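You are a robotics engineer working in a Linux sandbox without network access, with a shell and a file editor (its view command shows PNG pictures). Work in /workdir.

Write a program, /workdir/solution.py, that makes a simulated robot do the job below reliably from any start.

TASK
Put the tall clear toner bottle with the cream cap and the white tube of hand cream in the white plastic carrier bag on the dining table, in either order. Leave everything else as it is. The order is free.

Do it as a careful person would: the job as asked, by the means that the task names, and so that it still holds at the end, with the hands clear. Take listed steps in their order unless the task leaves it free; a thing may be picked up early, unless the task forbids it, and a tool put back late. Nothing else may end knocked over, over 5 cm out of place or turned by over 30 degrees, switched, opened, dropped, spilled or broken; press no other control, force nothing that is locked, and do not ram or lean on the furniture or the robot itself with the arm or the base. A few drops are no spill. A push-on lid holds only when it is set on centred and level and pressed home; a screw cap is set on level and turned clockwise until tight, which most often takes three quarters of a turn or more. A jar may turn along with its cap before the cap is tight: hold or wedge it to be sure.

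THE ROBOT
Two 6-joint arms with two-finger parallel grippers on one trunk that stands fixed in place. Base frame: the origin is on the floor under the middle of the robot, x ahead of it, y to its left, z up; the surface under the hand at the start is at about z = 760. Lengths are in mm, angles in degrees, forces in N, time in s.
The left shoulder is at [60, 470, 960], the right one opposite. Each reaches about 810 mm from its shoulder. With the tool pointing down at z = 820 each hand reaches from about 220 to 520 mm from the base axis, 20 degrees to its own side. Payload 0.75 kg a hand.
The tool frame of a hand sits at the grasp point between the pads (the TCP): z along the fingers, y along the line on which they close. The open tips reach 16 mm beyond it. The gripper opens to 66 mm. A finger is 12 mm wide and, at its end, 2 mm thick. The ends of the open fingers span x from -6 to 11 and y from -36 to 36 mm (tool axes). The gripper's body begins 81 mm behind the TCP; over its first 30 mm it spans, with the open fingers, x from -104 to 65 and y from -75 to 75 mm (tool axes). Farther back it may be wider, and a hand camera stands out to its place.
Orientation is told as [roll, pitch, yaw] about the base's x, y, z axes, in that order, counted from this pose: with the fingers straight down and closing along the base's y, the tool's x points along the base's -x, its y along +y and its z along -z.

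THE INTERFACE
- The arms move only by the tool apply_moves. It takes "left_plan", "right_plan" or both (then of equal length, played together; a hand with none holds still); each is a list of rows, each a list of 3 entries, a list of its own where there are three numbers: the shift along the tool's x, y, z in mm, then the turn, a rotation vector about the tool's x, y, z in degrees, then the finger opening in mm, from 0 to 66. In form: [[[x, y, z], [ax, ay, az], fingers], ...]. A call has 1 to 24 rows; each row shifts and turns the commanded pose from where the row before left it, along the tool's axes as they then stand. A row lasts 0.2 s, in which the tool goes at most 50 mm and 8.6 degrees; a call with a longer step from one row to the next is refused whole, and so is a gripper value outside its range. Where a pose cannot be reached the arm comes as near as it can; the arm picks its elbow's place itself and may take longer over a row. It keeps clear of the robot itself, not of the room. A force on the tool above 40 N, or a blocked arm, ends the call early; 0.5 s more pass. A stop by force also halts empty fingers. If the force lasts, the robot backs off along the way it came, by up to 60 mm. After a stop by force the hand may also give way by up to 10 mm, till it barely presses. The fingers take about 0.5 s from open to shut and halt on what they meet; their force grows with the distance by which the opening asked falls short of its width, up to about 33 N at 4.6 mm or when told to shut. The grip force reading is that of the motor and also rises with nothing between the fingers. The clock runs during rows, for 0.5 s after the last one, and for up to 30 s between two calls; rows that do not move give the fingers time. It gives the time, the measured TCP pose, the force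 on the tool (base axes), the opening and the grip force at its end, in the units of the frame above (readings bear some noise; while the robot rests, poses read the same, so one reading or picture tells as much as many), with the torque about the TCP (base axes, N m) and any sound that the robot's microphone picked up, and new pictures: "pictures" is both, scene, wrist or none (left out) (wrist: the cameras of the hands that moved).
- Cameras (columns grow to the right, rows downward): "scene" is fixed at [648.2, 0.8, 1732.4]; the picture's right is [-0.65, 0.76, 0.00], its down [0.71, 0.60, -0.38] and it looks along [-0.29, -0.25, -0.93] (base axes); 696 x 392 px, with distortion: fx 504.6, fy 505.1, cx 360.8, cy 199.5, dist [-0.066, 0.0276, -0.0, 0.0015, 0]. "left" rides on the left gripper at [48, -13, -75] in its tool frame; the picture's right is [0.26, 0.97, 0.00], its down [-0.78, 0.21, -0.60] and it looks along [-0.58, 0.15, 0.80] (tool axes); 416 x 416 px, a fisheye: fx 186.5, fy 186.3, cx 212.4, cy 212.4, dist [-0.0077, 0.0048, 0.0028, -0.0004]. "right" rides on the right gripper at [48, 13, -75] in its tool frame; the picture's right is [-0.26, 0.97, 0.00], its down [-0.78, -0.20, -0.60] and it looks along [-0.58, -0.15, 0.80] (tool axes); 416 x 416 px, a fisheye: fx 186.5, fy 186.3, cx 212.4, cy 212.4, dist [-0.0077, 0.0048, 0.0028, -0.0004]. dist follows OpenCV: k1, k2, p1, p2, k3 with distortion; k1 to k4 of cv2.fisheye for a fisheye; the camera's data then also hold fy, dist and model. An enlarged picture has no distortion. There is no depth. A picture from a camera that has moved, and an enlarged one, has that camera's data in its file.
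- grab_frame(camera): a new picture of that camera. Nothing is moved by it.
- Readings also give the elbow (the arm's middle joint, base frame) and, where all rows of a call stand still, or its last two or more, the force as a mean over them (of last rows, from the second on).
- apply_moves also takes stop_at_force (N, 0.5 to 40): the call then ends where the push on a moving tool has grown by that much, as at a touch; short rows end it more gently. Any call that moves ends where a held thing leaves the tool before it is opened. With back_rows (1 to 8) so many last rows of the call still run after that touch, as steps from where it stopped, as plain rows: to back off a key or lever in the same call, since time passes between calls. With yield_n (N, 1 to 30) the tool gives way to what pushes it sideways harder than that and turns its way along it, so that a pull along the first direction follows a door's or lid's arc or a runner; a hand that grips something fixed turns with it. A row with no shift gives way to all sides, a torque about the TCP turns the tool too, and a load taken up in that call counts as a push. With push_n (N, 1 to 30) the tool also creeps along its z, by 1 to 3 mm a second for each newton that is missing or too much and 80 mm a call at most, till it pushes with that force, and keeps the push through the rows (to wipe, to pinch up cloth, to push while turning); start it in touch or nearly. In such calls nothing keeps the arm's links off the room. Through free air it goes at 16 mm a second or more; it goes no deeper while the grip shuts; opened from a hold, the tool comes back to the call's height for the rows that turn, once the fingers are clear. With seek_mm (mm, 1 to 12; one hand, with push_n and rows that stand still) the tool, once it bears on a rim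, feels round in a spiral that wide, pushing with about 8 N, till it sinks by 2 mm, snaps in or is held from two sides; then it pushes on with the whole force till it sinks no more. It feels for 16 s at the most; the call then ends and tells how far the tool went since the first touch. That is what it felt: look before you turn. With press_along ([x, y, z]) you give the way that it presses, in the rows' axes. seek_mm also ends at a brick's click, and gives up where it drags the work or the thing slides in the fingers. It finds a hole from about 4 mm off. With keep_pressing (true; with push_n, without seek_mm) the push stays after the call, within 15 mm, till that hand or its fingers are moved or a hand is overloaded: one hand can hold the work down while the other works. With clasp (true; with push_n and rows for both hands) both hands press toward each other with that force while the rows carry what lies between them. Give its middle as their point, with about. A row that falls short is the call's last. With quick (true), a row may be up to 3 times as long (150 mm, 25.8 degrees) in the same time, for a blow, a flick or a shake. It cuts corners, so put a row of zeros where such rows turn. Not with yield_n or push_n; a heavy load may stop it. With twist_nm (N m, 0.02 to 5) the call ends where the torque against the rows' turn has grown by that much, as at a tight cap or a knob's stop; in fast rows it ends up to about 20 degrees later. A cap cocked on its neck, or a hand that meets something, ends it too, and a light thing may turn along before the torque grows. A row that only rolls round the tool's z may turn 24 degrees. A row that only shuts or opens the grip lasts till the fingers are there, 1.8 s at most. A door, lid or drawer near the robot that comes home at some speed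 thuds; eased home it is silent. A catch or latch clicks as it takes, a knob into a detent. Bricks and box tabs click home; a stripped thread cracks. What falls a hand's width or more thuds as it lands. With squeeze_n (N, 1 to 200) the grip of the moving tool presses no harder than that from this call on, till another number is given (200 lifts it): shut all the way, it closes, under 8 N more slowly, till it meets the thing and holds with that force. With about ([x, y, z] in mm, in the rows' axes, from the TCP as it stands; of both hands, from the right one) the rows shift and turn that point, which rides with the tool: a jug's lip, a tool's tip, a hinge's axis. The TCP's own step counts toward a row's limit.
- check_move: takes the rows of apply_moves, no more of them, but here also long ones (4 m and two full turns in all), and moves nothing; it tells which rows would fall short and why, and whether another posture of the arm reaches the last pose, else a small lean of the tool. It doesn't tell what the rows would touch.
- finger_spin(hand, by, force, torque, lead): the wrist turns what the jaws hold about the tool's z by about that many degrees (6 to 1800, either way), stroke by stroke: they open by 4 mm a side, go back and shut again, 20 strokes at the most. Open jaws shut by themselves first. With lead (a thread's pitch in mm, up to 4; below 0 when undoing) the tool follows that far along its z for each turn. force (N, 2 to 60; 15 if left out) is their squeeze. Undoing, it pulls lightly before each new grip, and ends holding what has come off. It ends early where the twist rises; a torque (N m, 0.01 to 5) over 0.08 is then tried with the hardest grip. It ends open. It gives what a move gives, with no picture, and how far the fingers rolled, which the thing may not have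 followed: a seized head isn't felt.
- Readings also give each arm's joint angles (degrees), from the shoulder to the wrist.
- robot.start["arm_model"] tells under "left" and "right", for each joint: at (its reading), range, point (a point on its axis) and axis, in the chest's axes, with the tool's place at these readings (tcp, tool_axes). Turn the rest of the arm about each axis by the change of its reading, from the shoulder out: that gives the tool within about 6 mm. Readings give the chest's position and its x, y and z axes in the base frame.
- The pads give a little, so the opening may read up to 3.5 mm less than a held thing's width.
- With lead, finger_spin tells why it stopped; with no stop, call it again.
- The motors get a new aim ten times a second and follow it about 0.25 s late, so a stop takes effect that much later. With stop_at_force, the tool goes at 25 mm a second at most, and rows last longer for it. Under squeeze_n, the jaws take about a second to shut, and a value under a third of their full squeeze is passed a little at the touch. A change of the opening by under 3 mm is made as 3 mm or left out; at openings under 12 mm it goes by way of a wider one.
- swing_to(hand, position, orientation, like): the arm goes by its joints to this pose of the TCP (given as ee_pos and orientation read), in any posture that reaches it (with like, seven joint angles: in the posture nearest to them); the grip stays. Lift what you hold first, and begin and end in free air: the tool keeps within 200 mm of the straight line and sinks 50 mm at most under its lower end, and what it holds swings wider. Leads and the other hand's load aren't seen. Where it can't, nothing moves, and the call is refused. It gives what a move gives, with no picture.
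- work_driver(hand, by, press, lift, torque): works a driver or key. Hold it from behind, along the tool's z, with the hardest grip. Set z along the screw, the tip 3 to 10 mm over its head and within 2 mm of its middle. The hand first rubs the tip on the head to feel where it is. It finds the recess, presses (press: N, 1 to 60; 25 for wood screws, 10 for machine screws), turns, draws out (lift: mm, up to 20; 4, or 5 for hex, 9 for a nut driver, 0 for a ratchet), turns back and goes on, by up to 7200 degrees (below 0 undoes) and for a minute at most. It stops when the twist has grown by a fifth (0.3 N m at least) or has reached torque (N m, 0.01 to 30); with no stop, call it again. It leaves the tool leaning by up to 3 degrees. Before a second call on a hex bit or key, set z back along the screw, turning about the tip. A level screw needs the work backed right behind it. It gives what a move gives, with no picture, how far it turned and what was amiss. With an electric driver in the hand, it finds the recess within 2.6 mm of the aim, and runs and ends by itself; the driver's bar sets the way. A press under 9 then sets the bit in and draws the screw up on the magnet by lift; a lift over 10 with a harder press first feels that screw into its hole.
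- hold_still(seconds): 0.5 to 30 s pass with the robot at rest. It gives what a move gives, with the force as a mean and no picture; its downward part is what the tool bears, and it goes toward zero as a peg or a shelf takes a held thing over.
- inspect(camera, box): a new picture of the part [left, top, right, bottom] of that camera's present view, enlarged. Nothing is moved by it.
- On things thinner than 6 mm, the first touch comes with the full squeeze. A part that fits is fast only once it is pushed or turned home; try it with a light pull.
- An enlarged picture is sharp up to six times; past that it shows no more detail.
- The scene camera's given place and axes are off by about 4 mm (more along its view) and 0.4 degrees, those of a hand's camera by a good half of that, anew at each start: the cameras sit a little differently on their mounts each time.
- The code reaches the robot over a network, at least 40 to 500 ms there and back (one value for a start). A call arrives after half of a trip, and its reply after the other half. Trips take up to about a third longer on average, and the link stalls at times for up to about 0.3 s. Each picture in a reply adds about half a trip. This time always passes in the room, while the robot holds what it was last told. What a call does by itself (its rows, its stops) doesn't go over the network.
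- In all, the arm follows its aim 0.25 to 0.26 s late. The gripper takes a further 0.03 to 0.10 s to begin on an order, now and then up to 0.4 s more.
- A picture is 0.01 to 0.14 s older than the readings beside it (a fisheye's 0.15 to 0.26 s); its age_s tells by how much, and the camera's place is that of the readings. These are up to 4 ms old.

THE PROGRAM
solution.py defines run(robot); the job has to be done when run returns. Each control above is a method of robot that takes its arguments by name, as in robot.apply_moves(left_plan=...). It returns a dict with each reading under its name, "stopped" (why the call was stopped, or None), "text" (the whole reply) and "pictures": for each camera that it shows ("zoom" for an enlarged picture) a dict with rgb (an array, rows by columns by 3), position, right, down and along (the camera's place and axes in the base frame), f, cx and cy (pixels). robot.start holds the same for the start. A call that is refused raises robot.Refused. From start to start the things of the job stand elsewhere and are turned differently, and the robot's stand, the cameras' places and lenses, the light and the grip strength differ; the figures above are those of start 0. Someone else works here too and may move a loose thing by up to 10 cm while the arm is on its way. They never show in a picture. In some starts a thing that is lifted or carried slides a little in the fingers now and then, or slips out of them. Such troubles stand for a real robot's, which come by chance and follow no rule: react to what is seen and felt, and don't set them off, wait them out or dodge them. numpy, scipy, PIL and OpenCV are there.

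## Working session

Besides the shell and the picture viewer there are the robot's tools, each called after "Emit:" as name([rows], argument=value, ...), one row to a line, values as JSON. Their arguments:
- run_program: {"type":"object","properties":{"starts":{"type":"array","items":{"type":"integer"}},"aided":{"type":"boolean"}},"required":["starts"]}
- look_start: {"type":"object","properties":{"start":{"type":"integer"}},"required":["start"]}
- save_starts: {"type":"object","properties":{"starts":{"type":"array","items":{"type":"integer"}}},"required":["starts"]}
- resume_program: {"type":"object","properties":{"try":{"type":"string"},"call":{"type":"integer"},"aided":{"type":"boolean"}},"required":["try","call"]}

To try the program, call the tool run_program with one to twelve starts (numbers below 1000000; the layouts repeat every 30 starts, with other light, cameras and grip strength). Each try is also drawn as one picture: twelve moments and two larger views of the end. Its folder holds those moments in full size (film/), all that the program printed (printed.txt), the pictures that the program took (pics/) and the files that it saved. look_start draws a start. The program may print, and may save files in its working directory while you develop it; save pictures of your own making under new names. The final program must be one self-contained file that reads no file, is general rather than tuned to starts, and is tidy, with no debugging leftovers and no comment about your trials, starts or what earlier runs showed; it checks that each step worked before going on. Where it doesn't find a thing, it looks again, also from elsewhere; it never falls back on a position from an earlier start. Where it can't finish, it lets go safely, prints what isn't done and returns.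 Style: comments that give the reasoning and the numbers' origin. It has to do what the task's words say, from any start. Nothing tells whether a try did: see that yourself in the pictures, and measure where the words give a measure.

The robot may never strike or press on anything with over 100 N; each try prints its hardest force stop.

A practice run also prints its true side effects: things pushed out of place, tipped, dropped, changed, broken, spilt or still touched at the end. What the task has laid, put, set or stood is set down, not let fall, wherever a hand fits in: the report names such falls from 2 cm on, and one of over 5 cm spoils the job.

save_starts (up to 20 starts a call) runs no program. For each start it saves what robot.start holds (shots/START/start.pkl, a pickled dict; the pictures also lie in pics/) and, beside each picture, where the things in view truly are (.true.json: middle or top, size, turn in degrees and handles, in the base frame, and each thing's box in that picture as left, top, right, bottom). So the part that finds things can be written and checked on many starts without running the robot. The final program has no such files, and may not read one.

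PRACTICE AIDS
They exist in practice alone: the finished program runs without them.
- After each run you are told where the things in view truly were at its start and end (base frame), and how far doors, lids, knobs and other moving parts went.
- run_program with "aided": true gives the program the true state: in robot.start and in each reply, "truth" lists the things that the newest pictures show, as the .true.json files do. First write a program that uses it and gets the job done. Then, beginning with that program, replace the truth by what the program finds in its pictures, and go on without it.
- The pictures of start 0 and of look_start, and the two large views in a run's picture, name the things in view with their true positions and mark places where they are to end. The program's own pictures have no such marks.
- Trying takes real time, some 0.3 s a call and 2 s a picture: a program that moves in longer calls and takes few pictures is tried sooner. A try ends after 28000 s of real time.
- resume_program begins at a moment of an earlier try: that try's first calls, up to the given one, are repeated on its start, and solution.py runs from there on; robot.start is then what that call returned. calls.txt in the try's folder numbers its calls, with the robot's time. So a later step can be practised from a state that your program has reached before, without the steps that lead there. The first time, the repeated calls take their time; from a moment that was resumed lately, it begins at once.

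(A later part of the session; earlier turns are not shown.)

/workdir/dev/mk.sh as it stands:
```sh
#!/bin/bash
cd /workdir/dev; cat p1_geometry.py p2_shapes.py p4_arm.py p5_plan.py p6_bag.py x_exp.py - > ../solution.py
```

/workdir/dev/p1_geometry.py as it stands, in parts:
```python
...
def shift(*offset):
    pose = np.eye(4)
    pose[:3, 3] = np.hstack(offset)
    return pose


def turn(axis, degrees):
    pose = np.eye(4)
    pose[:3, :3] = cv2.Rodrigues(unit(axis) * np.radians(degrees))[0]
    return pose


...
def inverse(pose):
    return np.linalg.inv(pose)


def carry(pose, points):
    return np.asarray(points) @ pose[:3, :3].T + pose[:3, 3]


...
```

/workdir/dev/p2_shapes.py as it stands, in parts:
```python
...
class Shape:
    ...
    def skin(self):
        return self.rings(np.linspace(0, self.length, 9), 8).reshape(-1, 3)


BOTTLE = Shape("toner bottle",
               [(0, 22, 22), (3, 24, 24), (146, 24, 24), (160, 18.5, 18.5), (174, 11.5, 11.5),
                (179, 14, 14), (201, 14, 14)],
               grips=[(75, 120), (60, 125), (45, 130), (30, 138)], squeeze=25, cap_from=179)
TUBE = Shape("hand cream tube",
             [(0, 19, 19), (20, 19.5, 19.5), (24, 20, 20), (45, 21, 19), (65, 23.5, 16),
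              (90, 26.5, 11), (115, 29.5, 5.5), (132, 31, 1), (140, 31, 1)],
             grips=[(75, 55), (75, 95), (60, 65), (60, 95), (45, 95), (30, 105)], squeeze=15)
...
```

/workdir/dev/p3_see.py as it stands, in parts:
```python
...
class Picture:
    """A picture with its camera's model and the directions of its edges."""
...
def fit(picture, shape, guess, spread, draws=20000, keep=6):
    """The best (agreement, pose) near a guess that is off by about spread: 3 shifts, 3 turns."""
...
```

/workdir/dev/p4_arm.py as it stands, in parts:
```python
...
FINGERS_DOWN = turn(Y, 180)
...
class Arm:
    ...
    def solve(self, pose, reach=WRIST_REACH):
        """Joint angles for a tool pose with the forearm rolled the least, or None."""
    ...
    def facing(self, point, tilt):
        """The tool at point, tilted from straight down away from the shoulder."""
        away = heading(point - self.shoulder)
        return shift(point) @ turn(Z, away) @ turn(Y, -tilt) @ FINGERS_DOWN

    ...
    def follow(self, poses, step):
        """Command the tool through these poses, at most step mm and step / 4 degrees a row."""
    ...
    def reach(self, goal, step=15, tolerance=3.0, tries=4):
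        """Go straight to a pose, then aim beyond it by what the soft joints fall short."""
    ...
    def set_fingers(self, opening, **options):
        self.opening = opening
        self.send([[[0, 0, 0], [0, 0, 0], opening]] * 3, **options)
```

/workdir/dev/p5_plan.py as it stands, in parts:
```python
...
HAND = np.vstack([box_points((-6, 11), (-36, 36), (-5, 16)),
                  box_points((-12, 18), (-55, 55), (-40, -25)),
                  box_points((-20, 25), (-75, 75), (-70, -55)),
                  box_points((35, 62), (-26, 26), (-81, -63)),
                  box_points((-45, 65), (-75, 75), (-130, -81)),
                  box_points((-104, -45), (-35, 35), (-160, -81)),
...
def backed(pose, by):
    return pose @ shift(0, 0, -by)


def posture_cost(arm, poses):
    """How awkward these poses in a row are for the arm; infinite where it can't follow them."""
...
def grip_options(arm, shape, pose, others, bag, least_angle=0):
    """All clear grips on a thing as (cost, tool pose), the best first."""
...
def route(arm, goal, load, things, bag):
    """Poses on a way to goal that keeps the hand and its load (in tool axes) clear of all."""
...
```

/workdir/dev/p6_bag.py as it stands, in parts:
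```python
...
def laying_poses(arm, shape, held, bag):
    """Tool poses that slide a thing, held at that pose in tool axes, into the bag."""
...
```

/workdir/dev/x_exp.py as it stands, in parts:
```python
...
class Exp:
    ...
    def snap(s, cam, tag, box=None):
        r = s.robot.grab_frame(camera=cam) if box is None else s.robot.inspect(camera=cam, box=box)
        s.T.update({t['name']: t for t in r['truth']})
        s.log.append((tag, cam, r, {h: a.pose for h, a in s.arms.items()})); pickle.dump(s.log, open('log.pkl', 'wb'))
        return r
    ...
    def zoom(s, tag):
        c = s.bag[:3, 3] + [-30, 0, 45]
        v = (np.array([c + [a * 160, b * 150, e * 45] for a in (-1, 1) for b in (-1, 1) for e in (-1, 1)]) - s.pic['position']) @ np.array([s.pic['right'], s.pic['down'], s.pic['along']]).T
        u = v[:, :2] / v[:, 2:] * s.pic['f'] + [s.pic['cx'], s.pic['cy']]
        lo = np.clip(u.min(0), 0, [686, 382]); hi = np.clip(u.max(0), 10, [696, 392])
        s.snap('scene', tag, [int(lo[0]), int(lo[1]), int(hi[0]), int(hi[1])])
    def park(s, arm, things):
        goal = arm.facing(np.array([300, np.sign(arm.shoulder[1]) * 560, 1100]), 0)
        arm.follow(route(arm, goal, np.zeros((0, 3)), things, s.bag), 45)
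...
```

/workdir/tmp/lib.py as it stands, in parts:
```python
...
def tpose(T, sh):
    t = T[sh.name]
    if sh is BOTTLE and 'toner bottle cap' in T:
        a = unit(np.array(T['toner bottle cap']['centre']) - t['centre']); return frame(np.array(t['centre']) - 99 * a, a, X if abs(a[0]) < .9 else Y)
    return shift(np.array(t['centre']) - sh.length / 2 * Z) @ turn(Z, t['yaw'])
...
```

View /workdir/tmp/a.png

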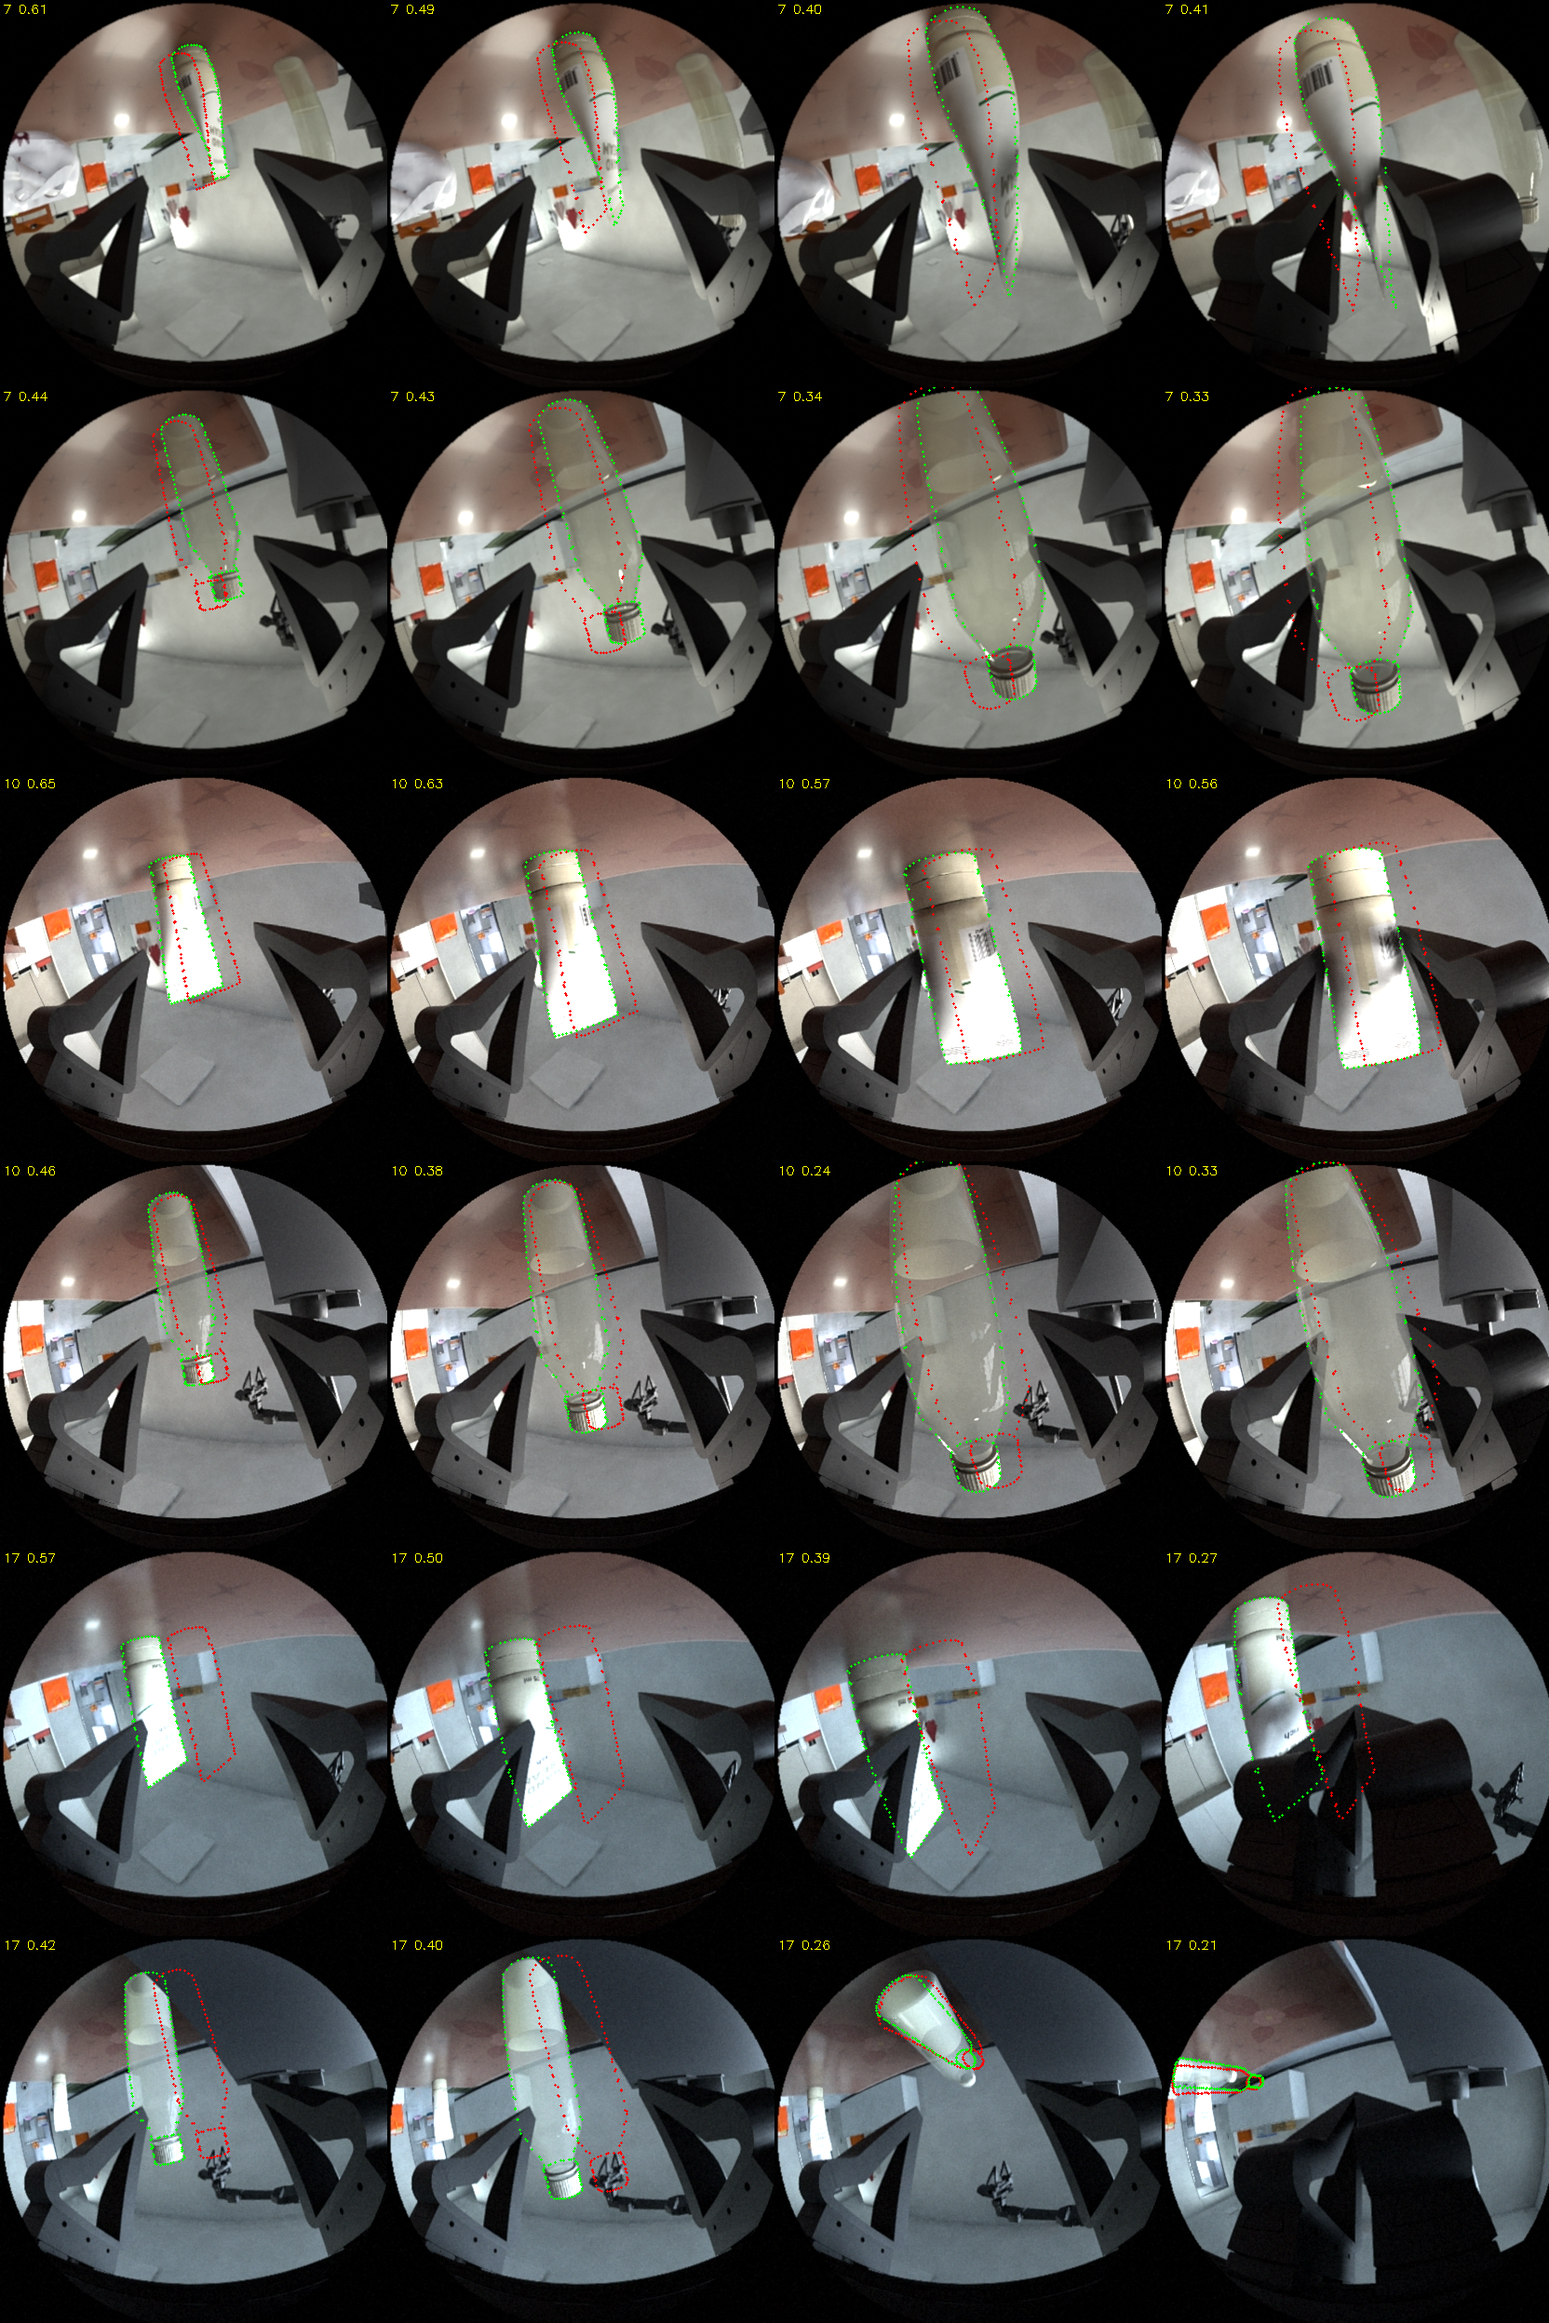

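```bash
cd /workdir; sed -i 's/p2_shapes.py p4_arm.py/p2_shapes.py p3_see.py p4_arm.py/' dev/mk.sh; bash dev/mk.sh <<'EOF'
def run(robot):
    e = Exp(robot)
    things = [(sh, tpose(e.T, sh)) for sh in (BOTTLE, TUBE) if sh.name in e.T]
    for a in e.arms.values(): e.park(a, things)
    e.snap('scene', 'scene'); e.zoom('bag')
    things = [(sh, tpose(e.T, sh)) for sh in (BOTTLE, TUBE)]
    arm = e.arms['right']; rec = []
    def note(tag, pic=True):
        if pic: r = e.snap('right', tag)
        else: r = None
        e.T.update({t['name']: t for t in arm.reply['truth']})
        rec.append((tag, arm.joints, arm.pose, arm.aim, dict(e.T), r and r['pictures']['right'], arm.width)); pickle.dump(rec, open('rec.pkl', 'wb'))
    held = inverse(turn(Y, -75) @ FINGERS_DOWN) @ shift(0, 0, -120)
    way = laying_poses(arm, BOTTLE, held, e.bag)
    for b in (280, 220, 160):
        g = backed(way[-1], b)
        if arm.solve(g, reach=600) is None: print('no', b); continue
        arm.follow(route(arm, g, np.zeros((0, 3)), things, e.bag), 40); note(f'sight {b}')
    P = things[0][1]; oth = things[1:]
    cost, tool = grip_options(arm, BOTTLE, P, oth, e.bag, 60)[0]
    grip = inverse(P) @ tool
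    arm.follow(route(arm, backed(tool, 130) if arm.solve(backed(tool, 130)) is not None else backed(tool, 90), np.zeros((0, 3)), things, e.bag), 40)
    spread = [20, 20, 10, 3, 3, 0]
    for b in (90, 45, 0):
        note(f'before {b}')
        sc, P = fit(Picture(rec[-1][5]), BOTTLE, P, spread, draws=30000); print(b, sc, P[:3, 3]); spread = [6, 6, 6, 2, 2, 0]
        arm.reach(backed(P @ grip, b))
    note('at'); arm.set_fingers(0, squeeze_n=25); note('closed')
    held = inverse(arm.pose) @ P
    arm.reach(shift(0, 0, 60) @ P @ grip, tolerance=15); note('held')
    rnd = np.random.default_rng(1); n = 0
    way = laying_poses(arm, BOTTLE, held, e.bag)
    goals = [shift(0, 0, 130) @ p for p in way[1::2]]
    while len(goals) < 24:
        g = arm.facing(rnd.uniform([300, -500, 1020], [600, 100, 1100]), rnd.uniform(0, 80)) @ turn(Z, rnd.uniform(-100, 20)) @ turn(X, rnd.uniform(-20, 20))
        if posture_cost(arm, [g, g]) < 1.2 and carry(g, np.vstack([HAND, carry(held, BOTTLE.skin())]))[:, 2].min() > 940: goals.append(g)
    for g in goals + goals[2::-1]:
        if arm.solve(g, reach=600) is None: continue
        try: arm.follow(route(arm, g, carry(held, BOTTLE.skin()), oth, e.bag), 45)
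        except Interrupted as x: print(x)
        e.snap('scene', 'x') if False else None
        note('pose', pic=False); print(arm.width, arm.joints, [t['name'] for t in arm.reply['truth']])
EOF
```

```text
(no output)
```

Emit:
run_program(starts=[17,7,10,5], aided=true)

```text
start 17: the program ran to its end; ended at 164 s after 61 calls; force stops 0; side effects: toner bottle is still touched; picture: runs/010_start17/film.png
truly, at the start (base frame, mm): toner bottle middle [219.0, 11.0, 859.0], turned -85.0 degrees; plastic carrier bag middle [644.0, -297.0, 806.0]; hand cream tube middle [532.0, 81.0, 830.0], turned -93.0 degrees; toner bottle cap middle [219.0, 11.0, 953.0], turned -85.0 degrees
truly, at the end (base frame, mm): toner bottle middle [616.0, -354.0, 946.0], turned 121.0 degrees; plastic carrier bag middle [647.0, -327.0, 797.0]; hand cream tube middle [532.0, 81.0, 830.0], turned -93.0 degrees; toner bottle cap middle [603.0, -341.0, 1038.0], turned 121.0 degrees; overshoe pouch middle [659.0, -574.0, 769.0], turned -150.0 degrees; striped dish sponge middle [829.0, -463.0, 779.0]; shower cap sachet middle [842.0, -443.0, 770.0], turned -116.0 degrees; dust mask sachet middle [806.0, -518.0, 763.0], turned -108.0 degrees; net scourer middle [896.0, -312.0, 768.0]
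 bottle', 'plastic carrier bag', 'hand cream tube', 'toner bottle cap', 'overshoe pouch', 'striped dish sponge', 'shower cap sachet', 'dust mask sachet', 'net scourer']
44.8 [ 20.2 -30.6 126.3  -2.4  57.2 -59.8] ['toner bottle', 'plastic carrier bag', 'hand cream tube', 'toner bottle cap']
44.8 [ 45.   32.   64.1 -52.5  26.1  22.4] ['toner bottle', 'plastic carrier bag', 'hand cream tube', 'toner bottle cap']
44.8 [ 22.4  13.3 109.3   4.3 -17.5 -88.9] ['toner bottle', 'plastic carrier bag', 'hand cream tube', 'toner bottle cap', 'net scourer', 'striped dish sponge', 'shower cap sachet', 'overshoe pouch']
44.8 [ 47.7 -20.7 152.   39.7 -39.6 -85.5] ['toner bottle', 'plastic carrier bag', 'hand cream tube', 'toner bottle cap']
44.8 [ 47.1  19.   73.5 -17.5  51.  -38.8] ['toner bottle', 'plastic carrier bag', 'hand cream tube', 'toner bottle cap']
44.8 [ 16.   11.3  85.8 -11.5  37.2   7.6] ['toner bottle', 'plastic carrier bag', 'hand cream tube', 'toner bottle cap', 'overshoe pouch', 'striped dish sponge', 'shower cap sachet', 'dust mask sachet', 'net scourer']
44.8 [ 24.7 -30.7 123.5  -7.6  56.6   3.1] ['toner bottle', 'plastic carrier bag', 'hand cream tube', 'toner bottle cap']
44.8 [ 33.2  33.5  65.   67.1  27.8 -54.4] ['toner bottle', 'plastic carrier bag', 'hand cream tube', 'toner bottle cap']
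44.8 [-10.7 -27.7 124.9  36.5  50.8 -65.8] ['toner bottle', 'plastic carrier bag', 'hand cream tube', 'toner bottle cap', 'overshoe pouch']
44.8 [ 46.9  25.2  60.8  -2.5  80.1 -95.3] ['toner bottle', 'plastic carrier bag', 'hand cream tube', 'toner bottle cap']
44.8 [  27.8  -23.6  130.3   36.7   26.4 -102.3] ['toner bottle', 'plastic carrier bag', 'hand cream tube', 'toner bottle cap']
44.8 [ 40.9  33.8  47.9   0.7  78.  -92.4] ['toner bottle', 'plastic carrier bag', 'hand cream tube', 'toner bottle cap']
44.8 [ 9.3 43.2 55.2 29.5 77.6 82.4] ['toner bottle', 'plastic carrier bag', 'hand cream tube', 'toner bottle cap', 'striped dish sponge', 'shower cap sachet', 'overshoe pouch', 'net scourer', 'dust mask sachet', 'net scourer']
44.8 [14.4 43.1 45.   7.8 87.3 91.7] ['toner bottle', 'plastic carrier bag', 'hand cream tube', 'toner bottle cap', 'striped dish sponge', 'overshoe pouch', 'shower cap sachet', 'net scourer', 'dust mask sachet', 'net scourer']
44.8 [14.2 43.2 36.3 -9.8 95.8 88.5] ['toner bottle', 'plastic carrier bag', 'hand cream tube', 'toner bottle cap', 'overshoe pouch', 'striped dish sponge', 'shower cap sachet', 'dust mask sachet', 'net scourer']

start 7: the program ran to its end; ended at 164 s after 62 calls; force stops 0; side effects: toner bottle is still touched; picture: runs/010_start7/film.png
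truly, at the start (base frame, mm): toner bottle middle [281.0, 61.0, 859.0], turned 90.0 degrees; plastic carrier bag middle [644.0, -297.0, 806.0]; hand cream tube middle [357.0, -64.0, 830.0], turned -115.0 degrees; toner bottle cap middle [281.0, 61.0, 953.0], turned 90.0 degrees
truly, at the end (base frame, mm): toner bottle middle [597.0, -316.0, 1018.0], turned 20.0 degrees; plastic carrier bag middle [644.0, -297.0, 806.0]; hand cream tube middle [357.0, -64.0, 830.0], turned -115.0 degrees; toner bottle cap middle [611.0, -390.0, 1075.0], turned 20.0 degrees; overshoe pouch middle [659.0, -574.0, 769.0], turned -150.0 degrees; striped dish sponge middle [829.0, -463.0, 779.0]; shower cap sachet middle [842.0, -443.0, 770.0], turned -116.0 degrees; dust mask sachet middle [806.0, -518.0, 763.0], turned -108.0 degrees; net scourer middle [896.0, -312.0, 768.0]
9] ['toner bottle', 'plastic carrier bag', 'hand cream tube', 'toner bottle cap', 'overshoe pouch', 'striped dish sponge', 'shower cap sachet', 'dust mask sachet', 'net scourer']
39.1 [ 20.1 -29.8 125.8  -2.3  57.5 -59.9] ['toner bottle', 'plastic carrier bag', 'hand cream tube', 'toner bottle cap']
39.1 [ 45.1  32.3  63.3 -50.6  26.8  20.5] ['toner bottle', 'plastic carrier bag', 'hand cream tube', 'toner bottle cap']
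39.1 [ 22.4  13.2 109.4   4.2 -17.2 -88.7] ['toner bottle', 'plastic carrier bag', 'hand cream tube', 'toner bottle cap', 'striped dish sponge', 'shower cap sachet', 'overshoe pouch', 'net scourer', 'dust mask sachet']
38.8 [ 47.8 -20.8 152.3  39.9 -39.7 -85.6] ['toner bottle', 'plastic carrier bag', 'hand cream tube', 'toner bottle cap']
37.4 [ 46.9  18.7  73.7 -17.1  51.2 -39.2] ['toner bottle', 'plastic carrier bag', 'hand cream tube', 'toner bottle cap']
37.4 [ 15.9  11.2  85.9 -11.3  37.6   7.3] ['toner bottle', 'plastic carrier bag', 'hand cream tube', 'toner bottle cap', 'overshoe pouch', 'striped dish sponge', 'shower cap sachet', 'dust mask sachet', 'net scourer']
36.9 [ 24.4 -31.  123.7  -7.2  56.7   2.5] ['toner bottle', 'plastic carrier bag', 'hand cream tube', 'toner bottle cap']
36.9 [ 33.2  34.   64.8  67.6  27.9 -54.5] ['toner bottle', 'plastic carrier bag', 'hand cream tube', 'toner bottle cap']
36.9 [-12.1 -27.9 124.7  36.8  52.6 -66.7] ['toner bottle', 'plastic carrier bag', 'hand cream tube', 'toner bottle cap', 'overshoe pouch']
36.9 [ 46.8  24.8  61.8  -2.2  79.7 -95.8] ['toner bottle', 'plastic carrier bag', 'hand cream tube', 'toner bottle cap']
36.3 [  27.8  -23.6  130.4   37.1   26.6 -102.5] ['toner bottle', 'plastic carrier bag', 'hand cream tube', 'toner bottle cap']
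35.7 [ 40.9  34.5  46.5   0.8  78.9 -92.4] ['toner bottle', 'plastic carrier bag', 'hand cream tube', 'toner bottle cap']
34.8 [ 9.3 43.  55.7 29.7 78.  81.6] ['toner bottle', 'plastic carrier bag', 'hand cream tube', 'toner bottle cap', 'striped dish sponge', 'shower cap sachet', 'overshoe pouch', 'net scourer', 'dust mask sachet']
34.4 [14.5 43.3 43.5  8.3 88.2 91.6] ['toner bottle', 'plastic carrier bag', 'hand cream tube', 'toner bottle cap', 'striped dish sponge', 'overshoe pouch', 'shower cap sachet', 'net scourer', 'dust mask sachet']
34.4 [14.3 43.4 34.5 -9.7 96.8 87.8] ['toner bottle', 'plastic carrier bag', 'hand cream tube', 'toner bottle cap', 'overshoe pouch', 'striped dish sponge', 'shower cap sachet', 'dust mask sachet', 'net scourer']

start 10: the program ran to its end; ended at 163 s after 60 calls; force stops 0; side effects: toner bottle is still touched; toner bottle/cap is still touched; picture: runs/010_start10/film.png
truly, at the start (base frame, mm): toner bottle middle [257.0, 5.0, 859.0], turned 69.0 degrees; plastic carrier bag middle [644.0, -297.0, 806.0]; hand cream tube middle [464.0, 71.0, 830.0], turned 121.0 degrees; toner bottle cap middle [257.0, 5.0, 953.0], turned 69.0 degrees
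truly, at the end (base frame, mm): toner bottle middle [593.0, -298.0, 971.0], turned -68.0 degrees; plastic carrier bag middle [644.0, -297.0, 805.0]; hand cream tube middle [464.0, 71.0, 830.0], turned 121.0 degrees; toner bottle cap middle [604.0, -352.0, 1048.0], turned -68.0 degrees; overshoe pouch middle [659.0, -574.0, 769.0], turned -150.0 degrees; striped dish sponge middle [829.0, -463.0, 779.0]; shower cap sachet middle [842.0, -443.0, 770.0], turned -116.0 degrees; dust mask sachet middle [806.0, -518.0, 763.0], turned -108.0 degrees; net scourer middle [896.0, -312.0, 768.0]; wipe pack lid middle [987.0, -522.0, 809.0], turned to -0.0 degrees (shut 0.0, open 160.0)
truly, parts that move: wipe pack lid turns from 0 (shut) to 160 (open) degrees: -0 at the start, -0 to -0 on the way, -0 at the end
d cream tube', 'toner bottle cap', 'overshoe pouch', 'striped dish sponge', 'shower cap sachet', 'dust mask sachet', 'net scourer']
14.6 [ 20.  -29.9 125.9  -2.1  57.3 -59.6] ['toner bottle', 'plastic carrier bag', 'hand cream tube', 'toner bottle cap']
14.6 [ 44.9  32.2  63.3 -51.1  26.3  21. ] ['toner bottle', 'plastic carrier bag', 'hand cream tube', 'toner bottle cap']
14.6 [ 22.2  13.4 108.9   3.6 -16.7 -87.6] ['toner bottle', 'plastic carrier bag', 'hand cream tube', 'toner bottle cap', 'striped dish sponge', 'net scourer', 'shower cap sachet', 'overshoe pouch', 'dust mask sachet']
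14.6 [ 47.5 -20.8 152.4  39.2 -39.6 -84.9] ['toner bottle', 'plastic carrier bag', 'hand cream tube', 'toner bottle cap']
14.6 [ 46.8  18.7  73.2 -16.9  51.6 -39.3] ['toner bottle', 'plastic carrier bag', 'hand cream tube', 'toner bottle cap']
14.6 [ 15.7  11.5  85.2 -11.1  37.6   7.2] ['toner bottle', 'plastic carrier bag', 'hand cream tube', 'toner bottle cap', 'overshoe pouch', 'striped dish sponge', 'shower cap sachet', 'dust mask sachet', 'net scourer']
14.6 [ 24.1 -30.9 123.5  -7.2  56.7   2.6] ['toner bottle', 'plastic carrier bag', 'hand cream tube', 'toner bottle cap']
14.6 [ 33.2  33.9  64.5  66.7  28.  -53.8] ['toner bottle', 'plastic carrier bag', 'hand cream tube', 'toner bottle cap']
14.6 [-12.1 -28.1 124.9  37.2  52.2 -66.8] ['toner bottle', 'plastic carrier bag', 'hand cream tube', 'toner bottle cap', 'overshoe pouch']
14.6 [ 46.7  24.8  61.7  -2.4  79.5 -95.7] ['toner bottle', 'plastic carrier bag', 'hand cream tube', 'toner bottle cap']
14.6 [  27.4  -23.5  130.8   38.3   26.2 -103.6] ['toner bottle', 'plastic carrier bag', 'hand cream tube', 'toner bottle cap']
14.6 [ 40.7  34.3  47.1   1.2  78.6 -92.4] ['toner bottle', 'plastic carrier bag', 'hand cream tube', 'toner bottle cap']
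14.6 [ 8.8 43.4 55.6 29.6 77.8 81.3] ['toner bottle', 'plastic carrier bag', 'hand cream tube', 'toner bottle cap', 'striped dish sponge', 'shower cap sachet', 'overshoe pouch', 'net scourer', 'dust mask sachet', 'net scourer']
14.6 [13.9 43.5 44.2  8.2 87.8 91.2] ['toner bottle', 'plastic carrier bag', 'hand cream tube', 'toner bottle cap', 'striped dish sponge', 'overshoe pouch', 'shower cap sachet', 'dust mask sachet', 'net scourer', 'net scourer']
14.6 [13.6 43.8 34.3 -9.5 97.  87.5] ['toner bottle', 'plastic carrier bag', 'hand cream tube', 'toner bottle cap', 'overshoe pouch', 'striped dish sponge', 'shower cap sachet', 'dust mask sachet', 'net scourer', 'wipe pack lid']

start 5: the program ran to its end; ended at 164 s after 59 calls; force stops 0; side effects: toner bottle is still touched; picture: runs/010_start5/film.png
truly, at the start (base frame, mm): toner bottle middle [403.0, -85.0, 859.0], turned -126.0 degrees; plastic carrier bag middle [644.0, -248.0, 806.0]; hand cream tube middle [440.0, 86.0, 830.0], turned 54.0 degrees; toner bottle cap middle [403.0, -85.0, 953.0], turned -126.0 degrees
truly, at the end (base frame, mm): toner bottle middle [610.0, -293.0, 970.0], turned 126.0 degrees; plastic carrier bag middle [644.0, -248.0, 805.0]; hand cream tube middle [440.0, 86.0, 830.0], turned 54.0 degrees; toner bottle cap middle [627.0, -362.0, 1033.0], turned 126.0 degrees; overshoe pouch middle [659.0, -524.0, 769.0], turned -150.0 degrees; striped dish sponge middle [829.0, -413.0, 779.0]; shower cap sachet middle [842.0, -393.0, 770.0], turned -116.0 degrees; dust mask sachet middle [806.0, -468.0, 763.0], turned -108.0 degrees; net scourer middle [896.0, -263.0, 768.0]; wipe pack lid middle [987.0, -472.0, 809.0], turned to -0.0 degrees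 (shut 0.0, open 160.0); net scourer middle [1000.0, -339.0, 768.0]; wet wipe pack middle [987.0, -471.0, 783.0], turned -150.0 degrees
truly, parts that move: wipe pack lid turns from 0 (shut) to 160 (open) degrees: -0 at the start, -0 to -0 on the way, -0 at the end
1 -11.1 127.6   0.1 -12.2 -81.6] ['toner bottle', 'plastic carrier bag', 'hand cream tube', 'toner bottle cap']
42.4 [ -1.2  23.6  52.6   5.3  97.2 -56.9] ['toner bottle', 'plastic carrier bag', 'hand cream tube', 'toner bottle cap', 'overshoe pouch']
42.4 [  8.7  23.5  61.9   2.   98.8 -69.1] ['toner bottle', 'plastic carrier bag', 'hand cream tube', 'toner bottle cap', 'overshoe pouch']
42.4 [ 13.2  29.5  53.2  -3.3  82.6 -67.8] ['toner bottle', 'plastic carrier bag', 'hand cream tube', 'toner bottle cap', 'overshoe pouch']
42.4 [  5.   -0.4 100.7   3.6  49.  -23.5] ['toner bottle', 'plastic carrier bag', 'hand cream tube', 'toner bottle cap', 'overshoe pouch']
42.4 [ 19.7 -30.1 126.4  -1.8  56.5 -59.7] ['toner bottle', 'plastic carrier bag', 'hand cream tube', 'toner bottle cap', 'overshoe pouch']
42.4 [ 44.9  32.4  63.3 -51.1  26.5  21.3] ['toner bottle', 'plastic carrier bag', 'hand cream tube', 'toner bottle cap']
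42.4 [ 29.5  18.   78.9   5.5  60.2 -79.2] ['toner bottle', 'plastic carrier bag', 'hand cream tube', 'toner bottle cap', 'overshoe pouch']
42.4 [ 22.4  13.6 109.2   4.4 -17.  -88.6] ['toner bottle', 'plastic carrier bag', 'hand cream tube', 'toner bottle cap', 'overshoe pouch']
42.4 [ 47.3 -20.5 152.5  38.6 -39.8 -84.5] ['toner bottle', 'plastic carrier bag', 'hand cream tube', 'toner bottle cap']
42.4 [ 47.   18.8  73.4 -17.1  51.4 -39.1] ['toner bottle', 'plastic carrier bag', 'hand cream tube', 'toner bottle cap']
42.4 [ 15.8  11.3  86.  -11.1  37.2   7.3] ['toner bottle', 'plastic carrier bag', 'hand cream tube', 'toner bottle cap', 'overshoe pouch']
42.4 [ 50.3  15.7  83.2   0.9  46.5 -55.8] ['toner bottle', 'plastic carrier bag', 'hand cream tube', 'toner bottle cap']
42.4 [ 24.9 -30.4 123.2  -6.8  57.1   2.5] ['toner bottle', 'plastic carrier bag', 'hand cream tube', 'toner bottle cap']
42.4 [ 39.6 -16.5 123.6  16.9  30.5 -85. ] ['toner bottle', 'plastic carrier bag', 'hand cream tube', 'toner bottle cap']
42.4 [ 33.6  34.1  64.3  66.7  27.9 -53.7] ['toner bottle', 'plastic carrier bag', 'hand cream tube', 'toner bottle cap']
42.4 [19.7 42.  55.9 13.9 68.8 93.9] ['toner bottle', 'plastic carrier bag', 'hand cream tube', 'toner bottle cap', 'overshoe pouch']
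42.4 [ 24.8  43.8  42.1  -8.1  84.  100.7] ['toner bottle', 'plastic carrier bag', 'hand cream tube', 'toner bottle cap', 'overshoe pouch']
42.4 [ 24.4  43.9  42.  -25.1  87.7  95.7] ['toner bottle', 'plastic carrier bag', 'hand cream tube', 'toner bottle cap', 'overshoe pouch']
```

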